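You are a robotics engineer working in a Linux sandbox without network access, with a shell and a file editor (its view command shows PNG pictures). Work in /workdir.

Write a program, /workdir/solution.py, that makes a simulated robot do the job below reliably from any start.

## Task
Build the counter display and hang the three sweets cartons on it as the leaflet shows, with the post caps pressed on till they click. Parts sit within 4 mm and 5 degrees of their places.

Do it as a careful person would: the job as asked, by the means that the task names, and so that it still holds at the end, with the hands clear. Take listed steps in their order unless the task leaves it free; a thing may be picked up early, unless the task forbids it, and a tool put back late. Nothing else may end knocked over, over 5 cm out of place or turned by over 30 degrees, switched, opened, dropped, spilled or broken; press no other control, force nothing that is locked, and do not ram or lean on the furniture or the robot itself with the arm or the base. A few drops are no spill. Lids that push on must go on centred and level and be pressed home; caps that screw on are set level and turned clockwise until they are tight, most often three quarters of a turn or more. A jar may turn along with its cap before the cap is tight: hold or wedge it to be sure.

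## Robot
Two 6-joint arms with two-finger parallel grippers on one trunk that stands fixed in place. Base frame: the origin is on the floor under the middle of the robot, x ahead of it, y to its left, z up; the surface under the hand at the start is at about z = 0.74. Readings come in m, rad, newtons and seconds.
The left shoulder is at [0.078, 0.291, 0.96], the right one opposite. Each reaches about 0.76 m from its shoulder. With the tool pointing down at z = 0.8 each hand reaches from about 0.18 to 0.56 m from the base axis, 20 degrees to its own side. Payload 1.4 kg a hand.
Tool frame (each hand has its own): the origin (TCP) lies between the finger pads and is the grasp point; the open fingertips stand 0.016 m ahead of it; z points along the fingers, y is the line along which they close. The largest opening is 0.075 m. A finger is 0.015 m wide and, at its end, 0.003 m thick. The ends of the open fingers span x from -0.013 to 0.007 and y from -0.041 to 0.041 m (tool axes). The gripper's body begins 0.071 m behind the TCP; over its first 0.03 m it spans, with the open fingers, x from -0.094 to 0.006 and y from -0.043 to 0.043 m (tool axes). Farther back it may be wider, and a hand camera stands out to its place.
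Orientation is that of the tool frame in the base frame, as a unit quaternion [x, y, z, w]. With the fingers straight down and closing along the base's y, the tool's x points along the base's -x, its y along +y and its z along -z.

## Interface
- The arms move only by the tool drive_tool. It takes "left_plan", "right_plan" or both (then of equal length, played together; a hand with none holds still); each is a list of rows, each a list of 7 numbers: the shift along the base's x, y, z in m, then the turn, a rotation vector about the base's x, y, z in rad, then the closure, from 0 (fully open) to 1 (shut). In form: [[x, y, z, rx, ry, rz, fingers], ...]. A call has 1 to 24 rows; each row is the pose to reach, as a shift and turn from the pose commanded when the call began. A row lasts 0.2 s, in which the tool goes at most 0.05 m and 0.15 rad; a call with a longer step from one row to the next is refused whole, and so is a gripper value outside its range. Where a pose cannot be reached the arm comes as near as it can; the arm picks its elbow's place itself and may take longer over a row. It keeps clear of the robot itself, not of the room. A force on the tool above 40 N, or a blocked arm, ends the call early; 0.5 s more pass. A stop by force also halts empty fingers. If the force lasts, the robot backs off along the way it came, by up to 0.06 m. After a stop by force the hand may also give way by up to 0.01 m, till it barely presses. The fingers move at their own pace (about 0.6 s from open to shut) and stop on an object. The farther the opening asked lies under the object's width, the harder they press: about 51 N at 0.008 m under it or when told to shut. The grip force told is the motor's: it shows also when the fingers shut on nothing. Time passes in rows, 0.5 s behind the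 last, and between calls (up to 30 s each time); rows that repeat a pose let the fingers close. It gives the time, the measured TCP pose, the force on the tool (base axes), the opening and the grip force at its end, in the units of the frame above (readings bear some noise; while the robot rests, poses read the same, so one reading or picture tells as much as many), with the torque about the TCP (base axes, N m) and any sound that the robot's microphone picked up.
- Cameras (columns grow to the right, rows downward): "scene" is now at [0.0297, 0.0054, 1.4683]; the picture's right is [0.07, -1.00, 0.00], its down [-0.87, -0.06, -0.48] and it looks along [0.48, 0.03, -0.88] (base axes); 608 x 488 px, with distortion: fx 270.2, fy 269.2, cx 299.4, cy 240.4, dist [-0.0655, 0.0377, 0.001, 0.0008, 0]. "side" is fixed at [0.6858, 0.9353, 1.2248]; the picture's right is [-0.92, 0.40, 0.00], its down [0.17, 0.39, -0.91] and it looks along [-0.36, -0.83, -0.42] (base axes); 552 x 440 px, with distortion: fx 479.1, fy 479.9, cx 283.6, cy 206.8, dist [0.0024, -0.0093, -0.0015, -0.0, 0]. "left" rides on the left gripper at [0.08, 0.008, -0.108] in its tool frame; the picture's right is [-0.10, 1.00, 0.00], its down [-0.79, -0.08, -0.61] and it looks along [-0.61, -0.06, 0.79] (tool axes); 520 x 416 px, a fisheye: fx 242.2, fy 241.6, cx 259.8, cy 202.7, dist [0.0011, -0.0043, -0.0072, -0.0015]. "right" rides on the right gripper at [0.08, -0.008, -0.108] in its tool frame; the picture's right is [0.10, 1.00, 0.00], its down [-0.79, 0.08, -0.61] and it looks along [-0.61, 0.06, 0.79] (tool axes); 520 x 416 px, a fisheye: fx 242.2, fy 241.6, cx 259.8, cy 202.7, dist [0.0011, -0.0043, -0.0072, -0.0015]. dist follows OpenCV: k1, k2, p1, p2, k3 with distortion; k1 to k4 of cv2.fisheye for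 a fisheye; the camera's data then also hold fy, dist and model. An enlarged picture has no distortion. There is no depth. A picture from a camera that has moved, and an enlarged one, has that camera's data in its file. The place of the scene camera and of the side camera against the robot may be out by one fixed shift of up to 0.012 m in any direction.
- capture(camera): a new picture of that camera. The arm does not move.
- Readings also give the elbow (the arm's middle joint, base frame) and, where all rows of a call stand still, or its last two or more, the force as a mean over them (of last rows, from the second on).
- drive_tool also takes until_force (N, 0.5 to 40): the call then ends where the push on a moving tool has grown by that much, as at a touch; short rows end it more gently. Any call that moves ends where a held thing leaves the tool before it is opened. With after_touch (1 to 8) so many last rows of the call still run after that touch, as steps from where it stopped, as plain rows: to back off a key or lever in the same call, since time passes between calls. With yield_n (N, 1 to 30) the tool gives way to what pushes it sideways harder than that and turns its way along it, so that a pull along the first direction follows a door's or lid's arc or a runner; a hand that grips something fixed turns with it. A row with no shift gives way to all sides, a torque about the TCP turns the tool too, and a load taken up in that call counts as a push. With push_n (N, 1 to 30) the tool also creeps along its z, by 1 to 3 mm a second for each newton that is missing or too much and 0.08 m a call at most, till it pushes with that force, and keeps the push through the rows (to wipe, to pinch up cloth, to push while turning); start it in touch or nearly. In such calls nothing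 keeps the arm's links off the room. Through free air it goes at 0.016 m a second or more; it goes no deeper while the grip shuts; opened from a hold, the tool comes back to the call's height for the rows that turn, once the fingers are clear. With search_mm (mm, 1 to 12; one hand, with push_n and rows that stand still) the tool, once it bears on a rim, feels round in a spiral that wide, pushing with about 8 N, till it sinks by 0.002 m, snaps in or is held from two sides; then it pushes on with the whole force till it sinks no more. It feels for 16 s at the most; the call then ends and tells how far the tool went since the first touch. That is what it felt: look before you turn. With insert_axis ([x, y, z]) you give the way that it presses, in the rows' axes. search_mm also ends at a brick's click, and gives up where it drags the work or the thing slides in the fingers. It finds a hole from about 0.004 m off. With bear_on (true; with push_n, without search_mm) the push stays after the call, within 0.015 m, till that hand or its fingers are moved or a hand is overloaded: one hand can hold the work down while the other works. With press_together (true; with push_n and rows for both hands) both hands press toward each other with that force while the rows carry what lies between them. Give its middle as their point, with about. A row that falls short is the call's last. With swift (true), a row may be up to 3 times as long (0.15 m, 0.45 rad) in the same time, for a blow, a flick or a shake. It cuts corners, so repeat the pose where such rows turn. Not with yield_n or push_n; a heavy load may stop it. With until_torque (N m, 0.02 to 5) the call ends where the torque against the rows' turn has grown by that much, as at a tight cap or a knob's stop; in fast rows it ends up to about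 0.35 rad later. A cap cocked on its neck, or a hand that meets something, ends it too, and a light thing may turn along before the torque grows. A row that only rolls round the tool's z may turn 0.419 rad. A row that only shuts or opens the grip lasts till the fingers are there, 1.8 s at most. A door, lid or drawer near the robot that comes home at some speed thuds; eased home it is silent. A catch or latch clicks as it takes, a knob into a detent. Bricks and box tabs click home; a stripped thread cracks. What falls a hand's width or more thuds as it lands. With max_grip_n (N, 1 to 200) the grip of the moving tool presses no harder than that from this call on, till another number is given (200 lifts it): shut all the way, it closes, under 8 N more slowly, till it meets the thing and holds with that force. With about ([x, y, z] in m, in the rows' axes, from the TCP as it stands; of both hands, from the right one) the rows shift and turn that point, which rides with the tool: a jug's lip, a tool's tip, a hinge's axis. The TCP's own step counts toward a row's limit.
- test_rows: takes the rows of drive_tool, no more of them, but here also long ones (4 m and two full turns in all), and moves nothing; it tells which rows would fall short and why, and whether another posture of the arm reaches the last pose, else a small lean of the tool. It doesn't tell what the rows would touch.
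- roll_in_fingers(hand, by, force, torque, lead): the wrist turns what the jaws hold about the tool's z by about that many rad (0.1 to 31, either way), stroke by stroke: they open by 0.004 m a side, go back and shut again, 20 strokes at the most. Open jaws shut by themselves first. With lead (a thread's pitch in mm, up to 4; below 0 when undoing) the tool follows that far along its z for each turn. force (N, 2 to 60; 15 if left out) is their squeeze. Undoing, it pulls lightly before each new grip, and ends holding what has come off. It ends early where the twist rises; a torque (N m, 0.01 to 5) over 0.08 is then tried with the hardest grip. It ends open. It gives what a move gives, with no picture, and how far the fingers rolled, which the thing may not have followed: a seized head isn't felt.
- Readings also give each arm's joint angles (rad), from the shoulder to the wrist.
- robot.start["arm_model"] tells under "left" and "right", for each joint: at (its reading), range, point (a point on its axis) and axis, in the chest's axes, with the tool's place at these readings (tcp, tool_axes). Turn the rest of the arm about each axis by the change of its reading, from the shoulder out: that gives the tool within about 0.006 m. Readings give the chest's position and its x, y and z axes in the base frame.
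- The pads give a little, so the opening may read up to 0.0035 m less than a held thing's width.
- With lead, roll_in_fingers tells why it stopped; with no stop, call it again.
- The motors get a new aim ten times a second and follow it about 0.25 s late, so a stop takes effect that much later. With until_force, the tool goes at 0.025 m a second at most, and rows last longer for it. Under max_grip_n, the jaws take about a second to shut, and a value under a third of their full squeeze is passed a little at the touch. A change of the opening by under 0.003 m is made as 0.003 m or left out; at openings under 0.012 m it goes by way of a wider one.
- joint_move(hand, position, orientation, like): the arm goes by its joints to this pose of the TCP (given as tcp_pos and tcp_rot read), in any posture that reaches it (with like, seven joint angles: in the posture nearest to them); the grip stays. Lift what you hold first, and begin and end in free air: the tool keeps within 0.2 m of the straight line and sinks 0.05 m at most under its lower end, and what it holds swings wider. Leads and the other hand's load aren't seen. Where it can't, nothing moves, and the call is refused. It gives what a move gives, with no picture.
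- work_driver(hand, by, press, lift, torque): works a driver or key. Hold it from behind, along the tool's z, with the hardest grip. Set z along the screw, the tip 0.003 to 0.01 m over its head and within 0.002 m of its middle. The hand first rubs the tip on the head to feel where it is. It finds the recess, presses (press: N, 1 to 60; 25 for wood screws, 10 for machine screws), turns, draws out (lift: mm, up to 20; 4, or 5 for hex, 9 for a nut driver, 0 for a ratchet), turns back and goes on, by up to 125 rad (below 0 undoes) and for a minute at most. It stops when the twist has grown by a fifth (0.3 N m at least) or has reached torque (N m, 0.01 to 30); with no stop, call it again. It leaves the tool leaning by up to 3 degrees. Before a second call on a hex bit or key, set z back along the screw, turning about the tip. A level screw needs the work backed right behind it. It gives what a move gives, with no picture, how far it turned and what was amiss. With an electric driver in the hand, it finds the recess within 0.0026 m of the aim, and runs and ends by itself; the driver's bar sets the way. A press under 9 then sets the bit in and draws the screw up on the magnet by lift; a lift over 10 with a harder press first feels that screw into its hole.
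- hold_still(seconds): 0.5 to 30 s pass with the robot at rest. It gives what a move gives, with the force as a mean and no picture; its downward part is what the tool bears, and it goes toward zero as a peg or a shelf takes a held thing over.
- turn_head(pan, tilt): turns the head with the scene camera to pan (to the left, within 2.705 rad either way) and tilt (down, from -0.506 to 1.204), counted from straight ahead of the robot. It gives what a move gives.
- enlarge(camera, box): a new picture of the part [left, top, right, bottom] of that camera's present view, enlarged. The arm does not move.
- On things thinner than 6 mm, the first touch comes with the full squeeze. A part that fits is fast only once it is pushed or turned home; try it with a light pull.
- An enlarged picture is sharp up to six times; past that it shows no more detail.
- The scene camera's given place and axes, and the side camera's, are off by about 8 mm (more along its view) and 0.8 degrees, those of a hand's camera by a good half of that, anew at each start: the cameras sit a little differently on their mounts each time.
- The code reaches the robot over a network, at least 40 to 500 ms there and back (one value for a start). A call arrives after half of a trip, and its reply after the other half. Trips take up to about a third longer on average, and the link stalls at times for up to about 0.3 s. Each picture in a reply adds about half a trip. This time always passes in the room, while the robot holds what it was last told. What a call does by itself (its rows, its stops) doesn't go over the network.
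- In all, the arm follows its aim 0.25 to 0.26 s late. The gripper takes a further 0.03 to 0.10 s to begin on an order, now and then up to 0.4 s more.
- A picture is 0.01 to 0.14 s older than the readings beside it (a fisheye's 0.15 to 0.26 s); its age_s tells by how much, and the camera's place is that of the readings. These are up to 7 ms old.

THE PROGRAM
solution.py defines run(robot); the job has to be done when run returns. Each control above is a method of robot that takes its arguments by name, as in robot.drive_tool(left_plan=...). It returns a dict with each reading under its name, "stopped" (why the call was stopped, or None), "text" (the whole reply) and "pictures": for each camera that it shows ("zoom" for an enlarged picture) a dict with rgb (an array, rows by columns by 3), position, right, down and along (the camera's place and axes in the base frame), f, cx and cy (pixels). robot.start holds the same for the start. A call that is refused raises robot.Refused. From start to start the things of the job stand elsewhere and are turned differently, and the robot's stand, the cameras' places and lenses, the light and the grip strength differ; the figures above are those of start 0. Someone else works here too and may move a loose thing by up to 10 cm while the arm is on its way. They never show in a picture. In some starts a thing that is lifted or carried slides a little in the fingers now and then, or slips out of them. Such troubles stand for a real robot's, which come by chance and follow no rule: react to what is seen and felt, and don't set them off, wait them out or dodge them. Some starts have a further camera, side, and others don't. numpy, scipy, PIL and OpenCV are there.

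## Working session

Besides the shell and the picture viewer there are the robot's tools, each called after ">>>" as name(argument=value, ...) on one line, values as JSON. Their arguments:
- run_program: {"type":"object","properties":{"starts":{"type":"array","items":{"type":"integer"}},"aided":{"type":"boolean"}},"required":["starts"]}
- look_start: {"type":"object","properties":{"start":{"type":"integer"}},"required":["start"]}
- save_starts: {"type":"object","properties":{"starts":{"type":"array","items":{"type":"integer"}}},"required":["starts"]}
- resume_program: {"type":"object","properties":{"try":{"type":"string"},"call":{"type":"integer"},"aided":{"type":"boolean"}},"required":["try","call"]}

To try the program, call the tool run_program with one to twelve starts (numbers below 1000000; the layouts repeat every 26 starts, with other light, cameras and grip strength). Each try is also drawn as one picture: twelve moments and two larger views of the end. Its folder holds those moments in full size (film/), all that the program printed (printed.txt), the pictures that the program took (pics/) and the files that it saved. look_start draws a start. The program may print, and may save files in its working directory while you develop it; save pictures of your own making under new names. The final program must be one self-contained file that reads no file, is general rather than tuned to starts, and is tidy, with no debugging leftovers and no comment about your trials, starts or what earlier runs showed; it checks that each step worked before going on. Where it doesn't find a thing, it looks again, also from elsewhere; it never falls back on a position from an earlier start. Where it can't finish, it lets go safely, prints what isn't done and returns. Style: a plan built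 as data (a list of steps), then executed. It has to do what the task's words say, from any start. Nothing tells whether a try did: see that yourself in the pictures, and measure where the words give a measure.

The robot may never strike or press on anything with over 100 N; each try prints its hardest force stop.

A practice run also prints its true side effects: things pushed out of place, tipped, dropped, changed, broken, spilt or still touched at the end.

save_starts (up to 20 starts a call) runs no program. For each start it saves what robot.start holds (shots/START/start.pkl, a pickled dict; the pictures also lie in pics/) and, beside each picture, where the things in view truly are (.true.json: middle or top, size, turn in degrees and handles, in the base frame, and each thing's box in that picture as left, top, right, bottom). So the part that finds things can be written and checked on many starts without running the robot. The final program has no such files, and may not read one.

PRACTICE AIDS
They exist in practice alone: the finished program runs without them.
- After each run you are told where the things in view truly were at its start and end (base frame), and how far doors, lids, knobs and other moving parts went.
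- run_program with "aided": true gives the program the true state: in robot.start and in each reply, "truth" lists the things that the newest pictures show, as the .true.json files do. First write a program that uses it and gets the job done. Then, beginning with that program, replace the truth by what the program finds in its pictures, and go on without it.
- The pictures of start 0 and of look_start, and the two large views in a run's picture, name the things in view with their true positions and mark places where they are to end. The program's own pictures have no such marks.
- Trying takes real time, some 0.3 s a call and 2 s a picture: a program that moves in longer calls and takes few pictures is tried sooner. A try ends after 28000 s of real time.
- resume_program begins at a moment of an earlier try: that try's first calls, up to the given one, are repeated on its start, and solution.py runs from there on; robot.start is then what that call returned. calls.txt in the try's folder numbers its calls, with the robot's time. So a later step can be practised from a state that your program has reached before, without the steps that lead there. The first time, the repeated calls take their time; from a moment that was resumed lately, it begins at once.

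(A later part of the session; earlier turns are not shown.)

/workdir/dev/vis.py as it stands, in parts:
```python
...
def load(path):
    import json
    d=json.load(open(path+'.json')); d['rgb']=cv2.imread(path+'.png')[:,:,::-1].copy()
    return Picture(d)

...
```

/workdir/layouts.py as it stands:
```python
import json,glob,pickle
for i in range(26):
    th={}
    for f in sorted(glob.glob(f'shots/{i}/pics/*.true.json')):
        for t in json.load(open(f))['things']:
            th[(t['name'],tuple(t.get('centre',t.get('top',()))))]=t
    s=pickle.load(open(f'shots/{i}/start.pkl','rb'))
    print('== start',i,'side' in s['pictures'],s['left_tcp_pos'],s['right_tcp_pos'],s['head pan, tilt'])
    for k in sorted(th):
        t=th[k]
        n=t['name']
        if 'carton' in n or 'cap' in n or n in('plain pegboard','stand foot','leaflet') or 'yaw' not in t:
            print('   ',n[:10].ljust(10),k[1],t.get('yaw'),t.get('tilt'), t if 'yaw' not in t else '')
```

```bash
cd /workdir; cat src/d_vision.py src/e_robot.py
```

```text
from c_planning import *  # DEV


# ---------------------------------------------------------------- pictures and edge fitting

class Picture:
    def __init__(self, data):
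        self.rgb = data["rgb"]
        self.size = np.array(self.rgb.shape[1::-1])
        self.focal = np.array([data["f"], data.get("fy", data["f"])])
        self.middle = np.array([data["cx"], data["cy"]]) - 0.5
        self.model, self.dist = data.get("model"), np.array(data.get("dist", [0.0] * 5))
        axes = np.array([data["right"], data["down"], data["along"]]).T
        self.told = pose(data["position"], Rotation.from_matrix(axes).as_matrix())
        self.smooth = cv2.GaussianBlur(np.sqrt(self.rgb.astype(np.float32) + 4), (0, 0), 0.7)

    def project(self, P):
        """Pixels of points in the camera's frame."""
        k = self.dist
        if self.model == "fisheye":
            r = np.hypot(P[..., 0], P[..., 1]) + 1e-12
            t = np.minimum(np.arctan2(r, P[..., 2]), 1.3)
            xy = P[..., :2] * (t * np.polyval([*k[::-1], 1], t * t) / r)[..., None]
        else:
            xy = P[..., :2] / np.maximum(P[..., 2:], 1e-3)
            x, y = xy[..., 0], xy[..., 1]
            r2 = np.minimum(x * x + y * y, 3)
            xy = xy * np.polyval([k[4], k[1], k[0], 1], r2)[..., None] + np.stack(
                [2 * k[2] * x * y + k[3] * (r2 + 2 * x * x), k[2] * (r2 + 2 * y * y) + 2 * k[3] * x * y], -1)
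        return xy * self.focal + self.middle

    def rays(self, uv):
        K = np.array([[self.focal[0], 0, self.middle[0]], [0, self.focal[1], self.middle[1]], [0, 0, 1]])
        undistort = cv2.fisheye.undistortPoints if self.model == "fisheye" else cv2.undistortPoints
        xy = undistort(np.asarray(uv, float).reshape(-1, 1, 2), K, self.dist).reshape(-1, 2)
        return unit(np.c_[xy, np.ones(len(xy))])

    def shows(self, P, border=3):
        uv = self.project(P)
        inside = (P[..., 2] > 0.02) & (uv > border).all(-1) & (uv < self.size - 1 - border).all(-1)
        return inside & (norm(uv - self.middle, axis=-1) < 0.47 * self.size[0] - border) if self.model == "fisheye" else inside


def hidden(P, eye, planes, skin=0.0004):
    """Which points have a solid between them and the eye."""
    at_eye = planes @ np.append(eye, 1)
    planes, at_eye = planes[at_eye.max(1) > 0], at_eye[at_eye.max(1) > 0]
    height = (planes[..., :3] @ P.T + planes[..., 3:] + skin).astype(np.float32)
    rise = at_eye[..., None].astype(np.float32) + skin - height
    t = -height / np.where(np.abs(rise) < 1e-9, 1e-9, rise)
    return (np.where(rise < 0, t, 0).max(1).clip(0) < np.where(rise >= 0, t, 1).min(1).clip(None, 1)).any(0)


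def edge_pieces(pic, camera, shapes, poses, chunk=14, most=10):
    """Short visible pieces of the shapes' edges: the shape's index, the middle and half the piece in its frame."""
    owner = np.concatenate([np.full(len(s.edges), k) for k, s in enumerate(shapes)])
    edges = np.concatenate([s.edges for s in shapes])
    seen, n = apply((inv(camera) @ poses)[owner], edges), 24
    P = seen[:, :1] + ((np.arange(n) + 0.5) / n)[:, None] * (seen[:, 1:] - seen[:, :1])
    inside = pic.shows(P, -20)
    length = (norm(np.gradient(pic.project(P), axis=1), axis=-1) * inside).sum(1)
    count = np.where(length < 4, 0, np.clip(length // chunk, 1, most)).astype(int)
    first, last = inside.argmax(1) / n, 1 - inside[:, ::-1].argmax(1) / n
    e = np.repeat(np.arange(len(edges)), count)
    share = ((last - first)[e] / count[e])[:, None]
    index = (np.arange(len(e)) - np.repeat(np.cumsum(count) - count, count))[:, None]
    along = edges[e, 1] - edges[e, 0]
    middle, half = edges[e, 0] + (first[e, None] + (index + 0.5) * share) * along, 0.4 * share * along
    P = apply(poses[owner[e]], np.stack([middle - half, middle, middle + half], 1))
    ok = pic.shows(apply(inv(camera), P)).all(1)
    ok[ok] = ~hidden(P[ok].reshape(-1, 3), camera[:3, 3], planes_of(zip(shapes, poses))).reshape(-1, 3).any(1)
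    return owner[e][ok], middle[ok], half[ok]


def edge_hits(pic, uv, along, reach):
    """The five clearest steps of colour across each edge piece: their offsets in pixels and their strengths."""
    across = unit(along) @ [[0, 1], [-1, 0]]
    along = along * np.minimum(1, 12 / norm(along, axis=1, keepdims=True))
    offsets = np.arange(-(n := int(min(reach.max(), 70)) + 3), n + 1)
    grid = (uv[:, None, None] + offsets[:, None] * across[:, None, None]
            + np.linspace(-1, 1, 7)[:, None, None] * along[:, None, None]).astype(np.float32).reshape(-1, len(offsets), 2)
    colour = cv2.remap(pic.smooth, grid, None, cv2.INTER_LINEAR, borderMode=cv2.BORDER_REPLICATE).reshape(len(uv), 7, -1, 3)
    slope = colour[:, :, 2:] - colour[:, :, :-2]
    step, noise = norm(slope.mean(1), axis=-1), norm(slope.std(1), axis=-1)
    before, peak, after = step[:, :-2], step[:, 1:-1], step[:, 2:]
    offset = offsets[2:-2] + 0.5 * (after - before) / np.maximum(2 * peak - before - after, 1e-6)
    strength = (peak - 0.8 * noise[:, 1:-1] - 0.05).clip(0)
    strength = np.where((peak > before) & (peak >= after) & (np.abs(offset) < reach[:, None]), strength / (strength + 0.35), 0)
    best = np.argsort(-strength * np.exp(-0.5 * (offset / reach[:, None]) ** 2), axis=1)[:, :5]
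    return np.take_along_axis(offset, best, 1), np.take_along_axis(strength, best, 1)


def guesses(J, offset, strength, prior, sigma, order, width=200):
    """Beam search over which step belongs to which edge piece; gives the likeliest changes of the unknowns."""
    x, P, score = np.zeros((1, J.shape[1])), prior[None], np.zeros(1)
    for i in order:
        gain = P @ J[i]
        variance = gain @ J[i] + sigma[i] ** 2
        miss = offset[i] - (x @ J[i])[:, None]
        likely = np.log((strength[i] + 1e-9) * 14 / np.sqrt(variance)[:, None]) - 0.5 * miss**2 / variance[:, None]
        total = (score[:, None] + np.c_[likely, np.full(len(x), -1.0)]).ravel()
        keep = np.argsort(-total)[:width]
        keep = keep[total[keep] > total.max() - 15]
        h, c = np.divmod(keep, miss.shape[1] + 1)
        K = gain[h] / variance[h, None] * (c < miss.shape[1])[:, None]
        x = x[h] + K * miss[h, c.clip(0, miss.shape[1] - 1), None]
        P, score = P[h] - K[:, :, None] * gain[h, None], total[keep]
    return x


def refine(J, offset, strength, weight, x0, x, sigma):
    """Robust least squares from many first guesses x at once: the best, its information, each piece's match."""
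    for k in (3, 2, 1.4, 1, 1, 1):
        w = strength * np.exp(-0.5 * ((offset - (x @ J.T)[..., None]) / (k * sigma[:, None])) ** 2)
        total, match = w.sum(2), w.max(2)
        trust = total / (total + 0.08) * np.sqrt(match) / (k * sigma) ** 2
        H = weight + (J.T * trust[:, None]) @ J
        x = np.linalg.solve(H, ((trust * (w * offset).sum(2) / (total + 1e-12)) @ J - weight @ x0)[..., None])[..., 0]
    best = (np.log1p(8 * match).sum(1) - 0.5 * (((x + x0) @ weight) * (x + x0)).sum(1)).argmax()
    return x[best], H[best], match[best]


@dataclass
class Fit:
    x: np.ndarray
    information: np.ndarray
    owner: np.ndarray   # for each edge piece, the shape that it belongs to
    match: np.ndarray   # and how well the picture agrees with it

    def quality(self, k):
        match = self.match[self.owner == k]
        return match.sum() / (len(match) + 3)


def fit_edges(pics, shapes, place, prior, rounds=3, slack=0.0003):
    """Finds the unknowns x for which the edges fit the pictures. place(x) gives the cameras' and the shapes' poses."""
    n, eps, rng = len(prior), 1e-5, np.random.default_rng(0)
    weight, spread = np.linalg.inv(prior), prior
    fit = Fit(np.zeros(n), weight, np.zeros(0), np.zeros(0))
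    for k in range(rounds):
        cameras, poses = (np.array(a) for a in zip(*[place(fit.x + d) for d in eps * np.eye(n + 1, n, -1)]))
        data = []
        for c, pic in enumerate(pics):
            owner, middle, half = edge_pieces(pic, cameras[0, c], shapes, poses[0])
            if not len(owner):
                continue
            T = (inv(cameras[:, c, None]) @ poses)[:, owner]
            P = apply(T, middle[:, None])[:, :, 0]
            uv = pic.project(P)
            along = pic.project(apply(T[0], (middle + half)[:, None])[:, 0]) - uv[0]
            J = ((uv[1:] - uv[0]) * (unit(along) @ [[0, 1], [-1, 0]])).sum(2).T / eps
            sigma = np.hypot(0.5, slack * pic.focal[0] / norm(P[0], axis=1))
            reach = 3 * np.sqrt(((J @ spread) * J).sum(1) + sigma**2) + 1.5
            data.append((J, *edge_hits(pic, uv[0], along, reach), sigma, owner))
        if not data:
            break
        J, offset, strength, sigma, owner = (np.concatenate(d) for d in zip(*data))
        starts = [np.zeros((1, n))]
        for _ in range(3 if k == 0 else 0):
            good = rng.permutation(np.flatnonzero(strength.max(1) > 0.3))
            rank = np.array([(owner[good[:i]] == owner[g]).sum() for i, g in enumerate(good)])
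            starts.append(guesses(J, offset, strength, prior, 2 * sigma, good[np.argsort(rank, kind="stable")[:80]])[::12])
        change, information, match = refine(J, offset, strength, weight, fit.x, np.vstack(starts), sigma)
        fit = Fit(fit.x + change, information, owner, match)
        spread = 30 * np.linalg.inv(information) + prior * (0.02 if k == 0 else 0.002)
    return fit


def sigmas(shift_mm, turn_deg):
    return np.r_[np.ones(3) * shift_mm * MM, np.ones(3) * turn_deg * DEG]


# ---------------------------------------------------------------- calibration

class Calibration:
    """Learns from the hand camera how an arm's readings differ from its true pose.

    Unknowns: the shoulder's place (6), joint offsets (6), the camera's seat (6), the joints' sag per N m (6).
    """

    def __init__(self, arm, told_mount):
        self.arm, self.told_base, self.told_mount = arm, arm.base, told_mount
        self.x = np.r_[np.zeros(18), np.array([0, 0.03, 0.1, 0.25, 0.4, 0]) * DEG]
        self.cov = np.diag(np.r_[sigmas(9, 0.8), 0.015, 0.015, 0.015, 0.04, 0.03, 0.04, sigmas(4, 0.4),
                                 np.array([0.001, 0.03, 0.08, 0.15, 0.2, 0.001]) * DEG] ** 2)
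        self.learn(np.zeros(24))

    def learn(self, change):
        self.x = self.x + change
        self.arm.base = self.told_base @ twist(self.x[:6])
        self.arm.offset = self.bend(np.array([0, 0.6, 1.3, 0.8, np.pi / 2, 0]))

    @property
    def mount(self):
        return twist(self.x[12:18]) @ self.told_mount

    def bend(self, read):
        return self.x[6:12] + self.x[18:] * gravity_load(self.arm.side, read)

    def true_joints(self, read):
        return read + self.bend(read)

    def read_joints(self, q):
        return q - self.bend(q - self.arm.offset)

    def tool(self, read):
        return self.arm.frames(self.true_joints(read))[-1]

    def expect(self, read):
        """The camera's pose at these readings, how it changes with the unknowns, and the scatter beyond them."""
        x = self.x + 1e-5 * np.eye(31, 24, -1)
        q = read + 1e-5 * np.eye(31, 6, -25) + x[:, 6:12] + x[:, 18:] * gravity_load(self.arm.side, read)
        C = self.told_base @ twist(x[:, :6]) @ links(self.arm.side, q)[-1] @ twist(x[:, 12:18]) @ self.told_mount
        J = untwist(inv(C[0]) @ C[1:]).T / 1e-5
        return C[0], J[:, :24], J[:, 24:] @ J[:, 24:].T * 0.0015**2 + np.diag(sigmas(0.4, 0.06) ** 2)

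    def update(self, J, scatter, prior, found, cov):
        """Takes in a camera pose that was fitted under this prior."""
        information = (np.linalg.inv(cov) - np.linalg.inv(prior)) / 3
        pull = np.linalg.solve(cov, found) / 3
        soften = np.linalg.inv(np.eye(6) + information @ scatter)
        self.cov = np.linalg.inv(np.linalg.inv(self.cov) + J.T @ soften @ information @ J)
        self.learn(self.cov @ J.T @ soften @ pull)
from d_vision import *  # DEV


# ---------------------------------------------------------------- moving and looking

class Trouble(Exception):
    """A step did not go as planned; the job looks again and goes on from what it finds."""


def read_joints(reply, name):
    return np.array(reply[name + "_joint angles"])[[0, 1, 3, 4, 5, 6]]


class Hand:
    """One arm with its gripper and camera. Poses are true ones, in the kit frame."""

    def __init__(self, rig, index):
        self.rig, self.index, self.name = rig, index, HANDS[index]
        self.arm = rig.world.arms[index]
        start = rig.robot.start
        told = self.arm.shoulder @ links(self.arm.side, read_joints(start, self.name))[-1]
        self.calibration = Calibration(self.arm, inv(told) @ Picture(start["pictures"][self.name]).told)
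        self.local = np.eye(4)      # what the last picture showed beyond the calibration
        self.closure = 0.0
        self.part = self.grasp = None

    def reading(self, what):
        return self.rig.reply[f"{self.name}_{what}"]

    @property
    def read(self):
        return read_joints(self.rig.reply, self.name)

    @property
    def joints(self):
        return self.calibration.true_joints(self.read)

    @property
    def tool(self):
        return self.local @ self.calibration.tool(self.read)

    @property
    def load(self):
        return self.part and (self.part.shape, inv(self.grasp.tool))

    def bodies(self):
        return self.arm.bodies(self.joints, self.reading("width"))

    def drive(self, postures, **options):
        """Goes through true postures, a row each; tells why it stopped, if it did."""
        told = links(self.arm.side, np.array([self.read] + [self.calibration.read_joints(q) for q in postures]))[-1]
        for first in range(0, len(postures), 24):
            rows = step_between(told[first], told[first + 1:first + 25])
            plan = np.c_[rows, np.full(len(rows), self.closure)].tolist()
            stopped = self.rig.call("drive_tool", **{self.name + "_plan": plan}, **options)["stopped"]
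            if stopped:
                break
        if self.part:
            self.part.pose = self.tool @ inv(self.grasp.tool)
            if self.reading("width") < self.grasp.width * 0.4:
                raise Trouble(f"the {self.part.name} slipped out")
        return stopped

    def slide(self, *stops, step=0.012, **options):
        """Goes straight to each of the tool poses in turn."""
        poses = np.concatenate([[*straight(a, b, step, 0.08), b] for a, b in zip((self.tool, *stops), stops)])
        return self.drive(self.arm.solve(inv(self.local) @ poses), **options)

    def settle(self, T, tolerance=0.5 * MM):
        """Takes up what the soft joints leave over."""
        for _ in range(3):
            miss = step_between(self.tool, T)
            if norm(miss[:3]) + 0.04 * norm(miss[3:]) < tolerance:
                break
            self.slide(T)

    def travel(self, q, width=None):
        """Goes to a posture round everything that is in the way; the fingers take the opening meanwhile."""
        other = self.rig.hands[1 - self.index]
        self.local = np.eye(4)
        planes = planes_of(self.rig.world.bodies([self.part]) + other.bodies())
        widest = max(self.reading("width"), width or 0)
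        path = self.rig.world.path(self.index, self.joints, q, widest, planes, self.load)
        if path is None:
            raise Trouble(f"no free way for the {self.name} arm")
        if width is not None:
            self.closure = 1 - width / OPEN
        postures = []
        for a, b in zip(path, path[1:]):
            fine = self.arm.frames(np.linspace(a, b, 41))[-1]
            steps = step_between(fine[:-1], fine[1:])
            rate = max(norm(steps[:, :3], axis=1).max() / 0.045, norm(steps[:, 3:], axis=1).max() / 0.138, np.abs(b - a).max() / 10)
            n = int(40 * rate) + 1
            postures += [a + (b - a) * t / n for t in (0.4, *(np.arange(n - 1) + 1.3), n - 0.15, n)]
        stopped = self.drive(postures)
        miss = norm(step_between(self.tool, self.arm.frames(q)[-1])[:3])
        if stopped or miss > 0.02:
            raise Trouble(f"the {self.name} arm did not get through: {stopped}")

    def travel_to(self, T, width=None):
        self.travel(self.arm.solve(T), width)

    def park(self):
        if not self.part and np.abs(self.joints - PARKED).max() > 0.15:
            self.travel(PARKED)

    def fingers(self, closure, **options):
        self.closure = closure
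        self.rig.call("drive_tool", **{self.name + "_plan": [[0] * 6 + [closure]]}, **options)

    def take(self, part, grasp):
        self.fingers(1, max_grip_n=float(grasp.force))
        if not grasp.width - 0.004 < self.reading("width") < grasp.width + 0.003 or self.reading("width") < 0.0015:
            self.fingers(1 - opening(grasp.width) / OPEN)
            return False
        self.part, self.grasp = part, replace(grasp, cost=0.0)
        part.seat = None
        return True

    def let_go(self):
        width, self.part, self.grasp = self.grasp.width, None, None
        self.fingers(1 - opening(width) / OPEN)


class Rig:
    """The robot with both hands, the head camera and what is known of the things before it."""

    def __init__(self, robot, reply, kit, head):
        self.robot, self.reply = robot, reply
        self.world = World(kit)
        self.head, self.head_picture = head
        self.hands = [Hand(self, i) for i in (0, 1)]

    def call(self, control, **arguments):
        try:
            reply = getattr(self.robot, control)(**arguments)
        except self.robot.Refused as refusal:
            raise Trouble(f"{control} was refused: {refusal}")
        if "left_width" in reply:
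            self.reply = reply
        return reply

    def capture(self, camera):
        return Picture(self.call("capture", camera=camera)["pictures"][camera])

    def enlarge(self, camera, whole, points):
        """An enlarged picture round points, which are given in the camera's frame."""
        uv = whole.project(points).clip(0, whole.size)
        width = np.clip((np.ptp(uv, axis=0) * [1, 1.25]).max() * 1.15 + 20, whole.size[0] / 6, whole.size[0])
        half = np.array([0.5, 0.4]) * width
        middle = ((uv.min(0) + uv.max(0)) / 2).clip(half, whole.size - half)
        box = np.r_[middle - half, middle + half].astype(int).tolist()
        return Picture(self.call("enlarge", camera=camera, box=box)["pictures"]["zoom"])

    def look(self, hand, doubts=(), near=(), far=()):
        """Fits the hand's camera, and each part in doubts (part: sigmas in its own axes), to new pictures.

        near and far are groups of points to enlarge with the hand's camera and with the head's.
        Gives how well each of those parts matches.
        """
        calibration, doubts = hand.calibration, dict(doubts)
        pics = [self.capture(hand.name)]
        read = joints_for(hand.arm.side, inv(hand.arm.shoulder) @ pics[0].told @ inv(calibration.told_mount))
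        camera, J, scatter = calibration.expect(read)
        pics += [self.enlarge(hand.name, pics[0], apply(inv(camera), points)) for points in near]
        from_hand = len(pics)
        pics += [self.enlarge("scene", self.head_picture, apply(inv(self.head), points)) for points in far]
        unmount = inv(calibration.mount)
        if hand.part:
            hand.part.pose = camera @ unmount @ inv(hand.grasp.tool)
        parts = list(doubts) + [p for p in self.world.parts if p not in doubts]
        own = hand.arm.bodies(hand.joints, hand.reading("width"))
        bodies = [(p.shape, p.pose) for p in parts] + self.world.fixed + self.hands[1 - hand.index].bodies() + own
        shapes, poses = [b[0] for b in bodies], np.array([b[1] for b in bodies])
        riding = [k for k, p in enumerate(parts) if p is hand.part] + list(range(len(bodies) - len(own), len(bodies)))
        centres = pose(np.array([p.shape.centre for p in doubts]).reshape(-1, 3))

        def place(x):
            moves = twist(x.reshape(-1, 6))
            T = poses.copy()
            T[:len(doubts)] = T[:len(doubts)] @ centres @ moves[2:] @ inv(centres)
            T[riding] = camera @ moves[0] @ inv(camera) @ T[riding]
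            return [camera @ moves[0]] * from_hand + [self.head @ moves[1]] * len(far), T

        prior = np.diag(np.concatenate([np.zeros(6), sigmas(0.3, 0.03), *doubts.values()]) ** 2)
        prior[:6, :6] = 2 * (J @ calibration.cov @ J.T + scatter)
        fit = fit_edges(pics, shapes, place, prior)
        cameras, found = place(fit.x)
        calibration.update(J, scatter, prior[:6, :6], fit.x[:6], np.linalg.inv(fit.information)[:6, :6])
        tool = cameras[0] @ inv(calibration.mount)
        hand.local = tool @ inv(calibration.tool(read))
        quality = {part: fit.quality(k) for k, part in enumerate(doubts)}
        for k, part in enumerate(doubts):
            if quality[part] > SEEN:
                part.pose = found[k]
                if part is hand.part:
                    hand.grasp = replace(hand.grasp, tool=inv(part.pose) @ tool)
        self.trace(hand, pics, cameras, shapes, found, fit, doubts)  # DEV
        return quality


SEEN = 0.2
```

View /workdir/start0/pics/000_scene.png

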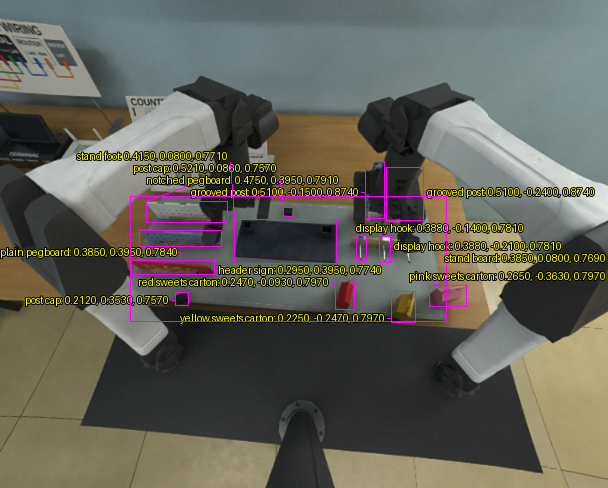

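```bash
cd /workdir; cat dev/bench0.py dev/bench1.py; cat dev/show.py; cat solution.py; cat dev/rb.py; ls runs/008_start26 runs/008_start26/pics
```

```text
import sys,json,glob,time;sys.path[:0]=['/workdir/src']
from c_planning import *
def layout(i):
    th={}
    for f in sorted(glob.glob(f'/workdir/shots/{i}/pics/*.true.json')):
        for t in json.load(open(f))['things']: th[(t['name'],tuple(t.get('centre',())))]=t
    return list(th.values())
def kit_of(truth):
    c=[t['centre'] for t in truth if t['name']=='plain pegboard'][0]
    return pose([c[0]+.03,c[1]-.315,.749])
def describe(g,T):
    R=(T@g.tool)[:3,:3];p=g.tool[:3,3]*1000
    return '%s p(%d,%d,%d) z(%.1f,%.1f,%.1f) w%d c%.1f'%(HANDS[g.hand][0],*p,*R[:,2],g.width*1000,g.cost)
if __name__=='__main__':
    G={k:all_grasps(k) for k in SHAPES}
    for fx,fy in ((.365,.13),(.415,-.07),(.465,.03),(.515,-.02),(.515,.13)):
        w=World(pose([fx,fy,.749]));print('=====',fx,fy)
        start=[('post','holder 0'),('post','holder 1'),('plain','rack plain'),('notched','rack notched'),('hook','rail 0'),('hook','rail 1'),('hook','rail 2'),('sign','rack sign'),('cap',None),('cap',None)]+[('carton',None)]*3
        goals=['socket 0','socket 1','grooves plain','grooves notched','notch 0','notch 1','notch 2','grooves sign','top 0','top 1','peg 0','peg 1','peg 2']
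        w.parts=[Part(k,k,SEATS[s].pose if s else at(0,0,-500),SEATS.get(s)) for k,s in start]
        for p,g in zip(w.parts,goals):
            t=time.time();A=G[p.kind]
            src=w.reach(p,p.seat,A)[0] if p.seat else np.zeros(len(A))
            out=''
            for d in ((0,14,25,40) if 'grooves' in g else (0,)):
                S=SEATS[g];S=Seat(g,at(z=d)@S.pose,tuple(np.array(S.way)-[0,0,d]))
                dst=np.min([w.reach(p,replace(S,pose=S.pose@s),A)[0] for s in SAME[p.kind][:2]],axis=0)
                both=A.plus(src+dst);B=A.plus(dst)
                out+=' | d%d %d/%d '%(d,(B.hand==0).sum(),(B.hand==1).sum())
                if len(both) and p.seat: out+='DIRECT '+describe(both[both.cost.argmin()],S.pose);break
                if len(B) and (d==0 or (B.hand==1).any() or not p.seat): out+=describe(B[B.cost.argmin()],S.pose)
                if (B.hand==1).any(): break
            if p.kind in sys.argv: print(g.ljust(15),'%d/%d'%tuple(np.isfinite(src[A.hand==h]).sum() for h in (0,1)),out,'%.1fs'%(time.time()-t))
            p.seat=SEATS[g];p.pose=p.seat.pose
from bench0 import *
import copy
def loose_of(truth,K):
    out=[]
    for t in truth:
        n=t['name']
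        if 'carton' in n or 'cap' in n:
            kind='cap' if 'cap' in n else 'carton'
            c=apply(inv(K),t['centre']);h=7.5 if kind=='cap' else 48
            # yaw is that of the long (y) axis
            R=rot(Z,(t['yaw']-90)*DEG)@rot(Y,t['tilt']*DEG)
            T=pose(c,R)@at(z=-h)
            if t['tilt']==0: T[2,3]=0 if c[2]>h*MM-.003 else -.009
            out.append(Part(n,kind,T,resting(T),n.split()[0] if kind=='carton' else None))
    return out
def kit_parts():
    start=[('post','holder 0'),('post','holder 1'),('plain','rack plain'),('notched','rack notched'),('hook','rail 0'),('hook','rail 1'),('hook','rail 2'),('sign','rack sign')]
    return [Part(k,k,SEATS[s].pose,SEATS[s]) for k,s in start]
GOALS=['socket 0','socket 1','grooves plain','grooves notched','notch 0','notch 1','notch 2','grooves sign','top 0','top 1','peg 0','peg 1','peg 2']
def bring(w,p,goal,without=()):
    out='';held=None;total=None
    for _ in range(5):
        leg=w.route(p,held if held is not None else w.pickups(p,without),goal,without)
        if leg is None: return None,out+' FAIL'
        total=total or leg.cost
        out+=' %s>%s'%(HANDS[leg.grasp.hand][0],'goal' if leg.final else leg.seat.name)
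        held=None if leg.taker is None else replace(leg.taker[None],cost=np.zeros(1))
        p.pose=leg.seat.pose;p.seat=leg.seat
        if leg.final: p.pose=goal.pose;return total,out
    return None,out+' LOOP'
if __name__=='__main__':
    for i in map(int,sys.argv[1:]):
        tr=layout(i);K=kit_of(tr);w=World(K);L=loose_of(tr,K);t0=time.time()
        caps=sorted([p for p in L if p.kind=='cap'],key=lambda p:-p.pose[1,3])
        w.parts=kit_parts()+caps+[p for c in ('red','yellow','pink') for p in L if p.colour==c]
        line='%d (%.3f %.2f):'%(i,*K[:2,3])
        for p,g in zip(w.parts,GOALS):
            keep=p.pose,p.seat
            c,o=bring(w,p,SEATS[g])
            if c is None:
                p.pose,p.seat=keep
                c,o=bring(w,p,SEATS[g],[x for x in w.loose() if x is not p]);o=' BLOCKED'+o
            p.pose,p.seat=SEATS[g].pose,SEATS[g]
            if c is None or c>5 or 'BLOCKED' in o: line+=' [%s%s %.1f]'%(g.replace('grooves ',''),o.replace('>goal',''),c or -1)
        print(line,'%.0fs'%(time.time()-t0),flush=True)
import sys,pickle
from ex import *
run=sys.argv[1];pics,A=pickle.load(open(f'../runs/{run}/pics.pkl','rb'))
names=sys.argv[4:]
if not names: print(list(pics));sys.exit()
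ims=[]
for n in names:
    if n not in pics: continue
    im=(255*(pics[n]['p'].rgb[:,:,::-1]/255.)**0.65).astype(np.uint8);k=float(sys.argv[3])
    im=cv2.resize(im,None,fx=k,fy=k,interpolation=cv2.INTER_AREA if k<1 else cv2.INTER_CUBIC);cv2.putText(im,n,(3,14),0,.5,(0,255,255));ims.append(im)
tile(ims,int(sys.argv[2]),'/tmp/a.png')
import sys; sys.path.insert(0,'/workdir/dev')
from ex import *
def run(robot):
    b=Bot(robot)
    plans={}
    Ts={}
    for h,s in (('left',1),('right',-1)):
        q0=b.q(h);q1=np.array([-1.1,-0.05,1.55,1.35,np.pi/2,0])
        Ts[h]=[fk(h,q0+(q1-q0)*min(i/20,1)) for i in range(23)]
        T0=Ts[h][0]
        plans[h+'_plan']=[[*(T[:3,3]-T0[:3,3]).tolist(),*Rot.from_matrix(T[:3,:3]@T0[:3,:3].T).as_rotvec().tolist(),0] for T in Ts[h][1:]]
    r=b.call('drive_tool',**plans)
    b.call('turn_head',pan=0,tilt=0.95)
    p=b.shot('scene')
    truth=b.log[-1][2]['truth']
    K=kit_of(truth)
    def z(X,size):
        Pc=apply(inv(p.read)@K,np.array(X));uv=p.project(Pc);w=size*p.f[0]/Pc[2]
        return b.zoom('scene',np.clip(uv,[w/2,.4*w],[p.w-w/2,p.h-.4*w]),w)
    for x in (-.11,.14):
        for y in (-.42,-.14,.14,.42): z((x,y,.02),.38)
    z((.28,.33,.11),.4)
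    for h in ('left','right'): b.shot(h)
    b.save()
import pickle,time,os
from vis import *
np.set_printoptions(precision=4,suppress=True,linewidth=170)
class Bot:
    def __init__(s,robot):
        s.robot=robot;s.last=robot.start;s.grip={'left':0,'right':0};s.log=[('start',{},robot.start)]
    def call(s,name,**kw):
        r=getattr(s.robot,name)(**kw)
        if 'left_tcp_pos' in r: s.last=r
        s.log.append((name,kw,r))
        if r.get('stopped'): print('STOP',name,r['stopped'])
        return r
    def save(s): pickle.dump(s.log,open('log.pkl','wb'))
    def q(s,h): return np.array(s.last[h+'_joint angles'])[[0,1,3,4,5,6]]
    def T(s,h): return pose(s.last[h+'_tcp_pos'],Rot.from_quat(s.last[h+'_tcp_rot']).as_matrix())
    def rows(s,h,Ts,T0,**kw):
        while Ts:
            part,Ts=Ts[:24],Ts[24:]
            rows=[[*(T[:3,3]-T0[:3,3]),*Rot.from_matrix(T[:3,:3]@T0[:3,:3].T).as_rotvec(),s.grip[h]] for T in part]
            r=s.call('drive_tool',**{h+'_plan':np.array(rows).tolist()},**kw);T0=part[-1]
            if r['stopped']: break
        return r
    def goto(s,h,T,hold=1,**kw):
        q0,q1=s.q(h),ik(h,T)
        for n in range(1,200):
            Ts=[fk(h,q0+(q1-q0)*i/n) for i in range(n+1)]
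            d=np.array([untwist(inv(a)@b) for a,b in zip(Ts,Ts[1:])])
            if np.linalg.norm(d[:,:3],axis=1).max()<0.04 and np.linalg.norm(d[:,3:],axis=1).max()<0.14: break
        return s.rows(h,Ts[1:]+Ts[-1:]*hold,Ts[0],**kw)
    def line(s,h,T,step=0.02,hold=0,**kw):
        T0=s.T(h);dp=T[:3,3]-T0[:3,3];dr=Rot.from_matrix(T[:3,:3]@T0[:3,:3].T).as_rotvec()
        n=int(max(np.linalg.norm(dp)/step,np.linalg.norm(dr)/0.12))+1
        Ts=[pose(T0[:3,3]+dp*i/n,Rot.from_rotvec(dr*i/n).as_matrix()@T0[:3,:3]) for i in range(1,n+1)]
        return s.rows(h,Ts+Ts[-1:]*hold,T0,**kw)
    def shift(s,h,d,**kw):
        return s.line(h,pose(d)@s.T(h),**kw)
    def err(s,h,T):
        A=s.T(h);return np.r_[1000*(A[:3,3]-T[:3,3]),np.degrees(Rot.from_matrix(A[:3,:3]@T[:3,:3].T).as_rotvec())]
    def fingers(s,h,c,**kw):
        s.grip[h]=c
        return s.call('drive_tool',**{h+'_plan':[[0]*6+[c]]},**kw)
    def shot(s,cam): return Picture(s.call('capture',camera=cam)['pictures'][cam])
    def zoom(s,cam,uv,w):
        return Picture(s.call('enlarge',camera=cam,box=[int(uv[0]-w/2),int(uv[1]-.4*w),int(uv[0]+w/2),int(uv[1]+.4*w)])['pictures']['zoom'])
def tool(p,lean=0,yaw=0,roll=0):
    return pose(p,rot(Z,np.radians(yaw))@rot(Y,-np.radians(lean))@rot(Z,np.radians(roll))@DOWN)
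runs/008_start26:
calls.txt
film
film.png
log.pkl
pics
printed.txt
solution.py

runs/008_start26/pics:
000_left.json
000_left.png
000_right.json
000_right.png
000_scene.json
000_scene.png
000_side.json
000_side.png
004_scene.json
004_scene.png
005_zoom.json
005_zoom.png
006_zoom.json
006_zoom.png
007_zoom.json
007_zoom.png
008_zoom.json
008_zoom.png
009_zoom.json
009_zoom.png
010_zoom.json
010_zoom.png
011_zoom.json
011_zoom.png
012_zoom.json
012_zoom.png
013_zoom.json
013_zoom.png
014_left.json
014_left.png
015_right.json
015_right.png
```

```bash
cd /workdir; cat mont.py; python mont.py /tmp/a.png 3 0.8 runs/008_start27/pics/004_scene.png runs/008_start27/pics/00[5-9]_zoom.png runs/008_start27/pics/01[0-2]_zoom.png; python layouts.py | head -60
```

```text
import sys,cv2,numpy as np
# usage: mont.py out cols scale files...
out,cols,sc=sys.argv[1],int(sys.argv[2]),float(sys.argv[3])
ims=[cv2.imread(f) for f in sys.argv[4:]]
ims=[cv2.resize(i,None,fx=sc,fy=sc,interpolation=cv2.INTER_CUBIC if sc>=1 else cv2.INTER_AREA) for i in ims]
for i,f in zip(ims,sys.argv[4:]): cv2.putText(i,f.split('/')[-1][:-4],(3,12),0,0.45,(0,255,255),1)
h=max(i.shape[0] for i in ims);w=max(i.shape[1] for i in ims)
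rows=(len(ims)+cols-1)//cols
M=np.zeros((rows*h,cols*w,3),np.uint8)
for k,i in enumerate(ims):
    M[k//cols*h:k//cols*h+i.shape[0],k%cols*w:k%cols*w+i.shape[1]]=i
cv2.imwrite(out,M)
== start 0 True [0.3, 0.1479, 1.0147] [0.3064, -0.133, 1.0152] [0.072, 1.07]
    pink sweet (0.265, -0.363, 0.797) 104.0 0 
    plain pegb (0.385, 0.395, 0.784) -90.0 0 
    post cap   (0.212, 0.353, 0.757) 118.0 0 
    post cap   (0.521, 0.086, 0.757) 89.0 0 
    red sweets (0.247, -0.093, 0.797) 167.0 0 
    stand foot (0.415, 0.08, 0.771) -90.0 0 
    yellow swe (0.225, -0.247, 0.797) -20.0 0 
== start 1 True [0.2845, 0.1757, 1.0148] [0.271, -0.4462, 1.0128] [0.044, 1.0]
    pink sweet (0.42, -0.447, 0.757) 17.0 90 
    plain pegb (0.435, 0.395, 0.784) -90.0 0 
    post cap   (0.288, -0.047, 0.757) -104.0 0 
    post cap   (0.299, 0.426, 0.757) -103.0 0 
    red sweets (0.295, 0.19, 0.797) 35.0 0 
    stand foot (0.465, 0.08, 0.771) -90.0 0 
    yellow swe (0.351, -0.086, 0.797) 58.0 0 
== start 2 True [0.2587, 0.4599, 1.0132] [0.26, -0.4598, 1.0128] [0.269, 1.065]
    pink sweet (0.357, -0.115, 0.797) -62.0 0 
    plain pegb (0.485, 0.395, 0.784) -90.0 0 
    post cap   (0.366, -0.178, 0.757) -135.0 0 
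    post cap   (0.407, -0.018, 0.757) -99.0 0 
    red sweets (0.41, 0.144, 0.797) -95.0 0 
    yellow swe (0.741, -0.229, 0.757) 74.0 90 
== start 3 True [0.2773, 0.433, 1.0118] [0.2381, -0.4867, 1.0149] [-0.047, 0.806]
    pink sweet (0.362, -0.038, 0.797) 61.0 0 
    plain pegb (0.485, 0.395, 0.784) -90.0 0 
    post cap   (0.348, 0.436, 0.757) 10.0 0 
    post cap   (0.664, -0.127, 0.757) -67.0 0 
    red sweets (0.32, -0.336, 0.797) 100.0 0 
    yellow swe (0.409, -0.287, 0.797) -116.0 0 
== start 4 True [0.3075, 0.3004, 1.0147] [0.3044, -0.4177, 1.0145] [-0.227, 1.035]
    leaflet    (0.695, 0.258, 0.873) -89.0 0 
    orange lea (0.49, 0.574, 0.743) None None {'name': 'orange lead', 'centre': [0.49, 0.574, 0.743], 'corners': [[0.445, 0.619, 0.742], [0.445, 0.529, 0.742], [0.574, 0.546, 0.747], [0.574, 0.602, 0.747]], 'top_z': 0.747, 'box': [78, 188, 131, 204]}
    pink sweet (0.315, -0.51, 0.797) -65.0 0 
    plain pegb (0.385, 0.245, 0.784) -90.0 0 
    post cap   (0.245, -0.064, 0.757) -176.0 0 
    post cap   (0.256, -0.179, 0.757) 92.0 0 
    red sweets (0.448, -0.501, 0.797) -118.0 0 
    yellow swe (0.537, -0.199, 0.797) 106.0 0 
== start 5 True [0.2586, 0.0899, 1.0152] [0.2864, -0.1729, 1.0147] [0.108, 1.087]
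    pink sweet (0.502, -0.313, 0.797) -97.0 0 
    plain pegb (0.385, 0.395, 0.784) -90.0 0 
    post cap   (0.218, 0.153, 0.757) -113.0 0 
    post cap   (0.289, 0.23, 0.757) 118.0 0 
    red sweets (0.284, -0.366, 0.797) 105.0 0 
    stand foot (0.415, 0.08, 0.771) -90.0 0 
    yellow swe (0.224, -0.274, 0.797) -35.0 0 
== start 6 True [0.299, 0.1477, 1.015] [0.3037, -0.1402, 1.0152] [0.126, 1.08]
    pink sweet (0.267, -0.353, 0.797) 2.0 0 
    plain pegb (0.385, 0.395, 0.784) -90.0 0 
    post cap   (0.213, -0.083, 0.757) -140.0 0 
    post cap   (0.581, -0.02, 0.752) -79.0 90 
    red sweets (0.274, 0.002, 0.797) -138.0 0 
    stand foot (0.415, 0.08, 0.771) -90.0 0 
    yellow swe (0.291, -0.078, 0.797) -61.0 0 
== start 7 True [0.2601, 0.0811, 1.0152] [0.306, -0.1332, 1.0147] [0.134, 1.068]
    pink sweet (0.525, -0.316, 0.797) -159.0 0 
    plain pegb (0.385, 0.395, 0.784) -90.0 0 
    post cap   (0.187, 0.374, 0.752) 87.0 90 
    post cap   (0.479, -0.196, 0.757) -37.0 0 Exception ignored on flushing sys.stdout:
BrokenPipeError: [Errno 32] Broken pipe
```

View /tmp/a.png

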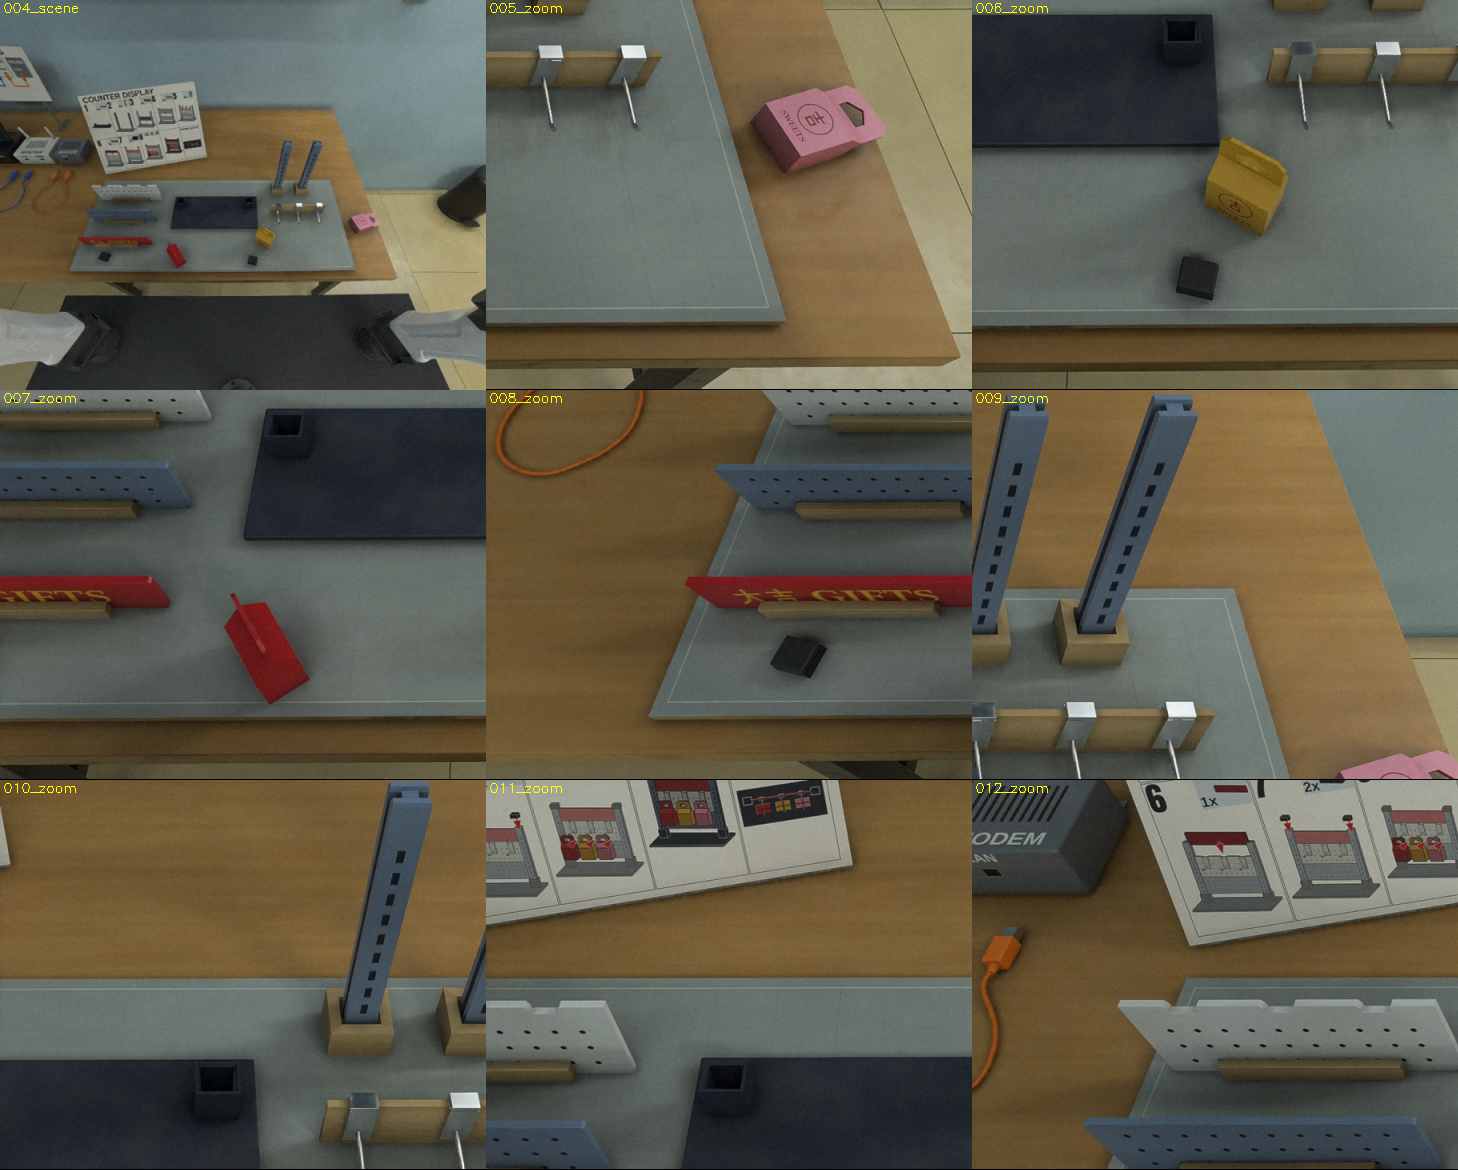

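```bash
cd /workdir; cat dev/t7.py | head -40; cat dev/vis.py | grep -n "def \|class " ; python - <<'E'
import pickle
L=pickle.load(open('runs/008_start27/log.pkl','rb'))
for n,k,r in L: print(n,{a:b for a,b in k.items() if 'plan' not in a},list(r.get('pictures',{})))
for t in L[3][2]['truth']: print(t)
E
```

```text
import pickle
from ex import *
pics,A=pickle.load(open('../runs/007_start3/pics.pkl','rb'));cams=pickle.load(open('cams3.pkl','rb'));K=pose([.515,.08,.749])
def camof(n):
    d=pics[n];return d['C'] if d['C'] is not None else inv(K)@cams[d['cam']]
def ortho(p,C,o,a,b,size,res=0.0001,step=0.005,gam=0.55):
    o,a,b=map(np.array,(o,a,b))
    j,i=np.mgrid[0:int(size[1]/res),0:int(size[0]/res)]
    m=p.project(apply(inv(C),o+(i*res)[...,None]*a+(j*res)[...,None]*b)).astype(np.float32)
    im=cv2.remap((255*(p.rgb[:,:,::-1]/255.)**gam).astype(np.uint8),m[...,0],m[...,1],cv2.INTER_CUBIC)
    ov=im.copy()
    for s in np.arange(0,size[0],step):
        cv2.line(ov,(round(s/res),0),(round(s/res),9999),(0,255,0),1);cv2.putText(im,'%d'%round(1000*(o+s*a)@np.abs(a)),(round(s/res)+1,10),0,.35,(0,255,255))
    for s in np.arange(0,size[1],step):
        cv2.line(ov,(0,round(s/res)),(9999,round(s/res)),(0,255,0),1);cv2.putText(im,'%d'%round(1000*(o+s*b)@np.abs(b)),(1,round(s/res)-2),0,.35,(0,255,255))
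    return cv2.addWeighted(im,.8,ov,.2,0)
def inT(n): return pics[n]['p'],inv(pics[n]['tools']['left'])@camof(n)
if __name__=='__main__':
    for n in ('g1t','g2','g3s','g4s'): print(n,inT(n)[1][:3,3])
    s=np.sign(inT('g1t')[1][1,3])
    cart=pose([-.153,-.118,0],rot(Z,np.radians(61)))
    ims=[ortho(*inT('g1t'),(-.11,s*.042,-.1),X,Z,(.13,.13),.00022,.01),
     ortho(*inT('g3s'),(-.12,np.sign(inT('g3s')[1][1,3])*0.0,-.2),X,Z,(.24,.23),.0004,.02),
     ortho(*inT('g4s'),(0,-.1,-.2),Y,Z,(.2,.23),.0004,.02),
     ortho(*inT('g2'),(-.06,-.1,-.26),Y,Z,(.2,.28),.0005,.02),
     ortho(pics['cartA']['p'],inv(cart)@camof('cartA'),(-.04,.0015,.105),X,-Z,(.08,.07),.00014),
     ortho(pics['cartB']['p'],inv(cart)@camof('cartB'),(-.026,-.03,.09),Y,-Z,(.06,.1),.00018),
     ortho(pics['hookC']['p'],camof('hookC'),(.02,-.37,.06),-X,-Z,(.09,.06),.00015),
     ortho(pics['posttop']['p'],camof('posttop'),(.115,-.21,.25),-Y,-X,(.04,.04),.00008)]
    print((inv(cart)@camof('cartA'))[:3,3],(inv(cart)@camof('cartB'))[:3,3])
    tile(ims,4,'/tmp/a.png')
5:def twist(d):
7:def untwist(T):
9:def apply(T,P):
12:class Picture:
13:    def __init__(s,d):
20:    def project(s,P):
33:    def ray(s,uv):
39:def load(path):
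44:class Shape:
46:    def __init__(s,*pieces):
53:def loop(P): return [(P[i-1],P[i]) for i in range(len(P))]
54:def prism(A,B,ends=(1,1)):
56:def rect(x,y,z): return [(x[0],y[0],z),(x[1],y[0],z),(x[1],y[1],z),(x[0],y[1],z)]
57:def box(x,y,z,ends=(1,1)): return prism(rect(x,y,z[0]),rect(x,y,z[1]),ends)
58:def pm(a,c=0): return (c-a,c+a)
59:def lines(e): return (list(e),[])
60:def solid(p): return ([],p[1])
62:def hidden(P,eye,bodies,skin=0.0004):
73:def samples(pic,C,bodies,blocks=(),chunk=14,most=10):
100:def points(rows,bodies,shift=0):
109:def edge_hits(pic,uv,tan,half,reach):
127:def beam(J,off,q,S,sig,order,width=200):
144:def settle(J,off,q,W,x0,x,sig,scales=(3,2,1.4,1,1,1)):
158:def fit(pics,place,S,blocks=None,rounds=3,slack=0.00025,search=True,most=10):
190:def draw(pic,C,bodies,k=1,blocks=(),col=(0,255,0),r=None,idx=None,box=None):
197:def tile(ims,cols,out):
start {} ['scene', 'right', 'left', 'side']
drive_tool {} []
turn_head {'pan': 0, 'tilt': 0.95} []
capture {'camera': 'scene'} ['scene']
enlarge {'camera': 'scene', 'box': [354, 240, 500, 357]} ['zoom']
enlarge {'camera': 'scene', 'box': [248, 241, 394, 358]} ['zoom']
enlarge {'camera': 'scene', 'box': [141, 240, 287, 357]} ['zoom']
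enlarge {'camera': 'scene', 'box': [37, 240, 183, 357]} ['zoom']
enlarge {'camera': 'scene', 'box': [346, 175, 468, 273]} ['zoom']
enlarge {'camera': 'scene', 'box': [256, 175, 379, 273]} ['zoom']
enlarge {'camera': 'scene', 'box': [166, 175, 289, 274]} ['zoom']
enlarge {'camera': 'scene', 'box': [78, 176, 201, 274]} ['zoom']
enlarge {'camera': 'scene', 'box': [105, 121, 233, 224]} ['zoom']
capture {'camera': 'left'} ['left']
capture {'camera': 'right'} ['right']
{'name': 'grooved post', 'centre': [0.56, -0.15, 0.874], 'size': [0.024, 0.02, 0.25], 'yaw': -90.0, 'tilt': 0, 'foot_top_z': [0.749, 0.999]}
{'name': 'grooved post', 'centre': [0.56, -0.24, 0.874], 'size': [0.024, 0.02, 0.25], 'yaw': -90.0, 'tilt': 0, 'foot_top_z': [0.749, 0.999]}
{'name': 'plain pegboard', 'centre': [0.435, 0.395, 0.784], 'size': [0.228, 0.006, 0.07], 'yaw': -90.0, 'tilt': 0, 'foot_top_z': [0.749, 0.819]}
{'name': 'notched pegboard', 'centre': [0.525, 0.395, 0.791], 'size': [0.228, 0.006, 0.085], 'yaw': -90.0, 'tilt': 0, 'foot_top_z': [0.749, 0.834]}
{'name': 'header sign', 'centre': [0.345, 0.395, 0.774], 'size': [0.228, 0.006, 0.05], 'yaw': -90.0, 'tilt': 0, 'foot_top_z': [0.749, 0.799]}
{'name': 'display hook', 'centre': [0.438, -0.14, 0.781], 'size': [0.02, 0.068, 0.044], 'yaw': -90.0, 'tilt': 1, 'foot_top_z': [0.758, 0.803]}
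{'name': 'red sweets carton', 'centre': [0.295, 0.19, 0.797], 'size': [0.052, 0.034, 0.096], 'yaw': 35.0, 'tilt': 0, 'foot_top_z': [0.749, 0.845]}
{'name': 'display hook', 'centre': [0.438, -0.21, 0.781], 'size': [0.02, 0.068, 0.044], 'yaw': -90.0, 'tilt': 1, 'foot_top_z': [0.758, 0.803]}
{'name': 'yellow sweets carton', 'centre': [0.351, -0.086, 0.797], 'size': [0.052, 0.034, 0.096], 'yaw': 59.0, 'tilt': 0, 'foot_top_z': [0.749, 0.845]}
{'name': 'display hook', 'centre': [0.438, -0.28, 0.781], 'size': [0.02, 0.068, 0.044], 'yaw': -90.0, 'tilt': 1, 'foot_top_z': [0.758, 0.803]}
{'name': 'pink sweets carton', 'centre': [0.42, -0.447, 0.757], 'size': [0.052, 0.034, 0.096], 'yaw': 17.0, 'tilt': 90, 'foot_top_z': [0.74, 0.774]}
{'name': 'post cap', 'centre': [0.299, 0.426, 0.757], 'size': [0.029, 0.025, 0.015], 'yaw': -103.0, 'tilt': 0, 'foot_top_z': [0.749, 0.764]}
{'name': 'post cap', 'centre': [0.288, -0.047, 0.757], 'size': [0.029, 0.025, 0.015], 'yaw': -103.0, 'tilt': 0, 'foot_top_z': [0.749, 0.764]}
```

```bash
cd /workdir/dev; python show.py 007_start3; python show.py 007_start3 4 0.7 hookA hookC cartA cartB capA capB capC capD capE fing0 fing1 posttop
```

```text
['hookA_w', 'hookA', 'hookC_w', 'hookC', 'cartA_w', 'cartA', 'cartB_w', 'cartB', 'push', 'posttop_w', 'posttop', 'g1', 'g1s', 'g1t', 'g2', 'g2s', 'g2t', 'g3', 'g3s', 'g3t', 'g4', 'g4s', 'g4t', 'fing0_w', 'fing0', 'fing1_w', 'fing1', 'fing2_w', 'fing2', 'capA_w', 'capA', 'capB_w', 'capB', 'capC_w', 'capC', 'capD_w', 'capD', 'capE', 'postA_w', 'postA', 'postB_w', 'postB', 'postC', 'postD', 'postE']
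```

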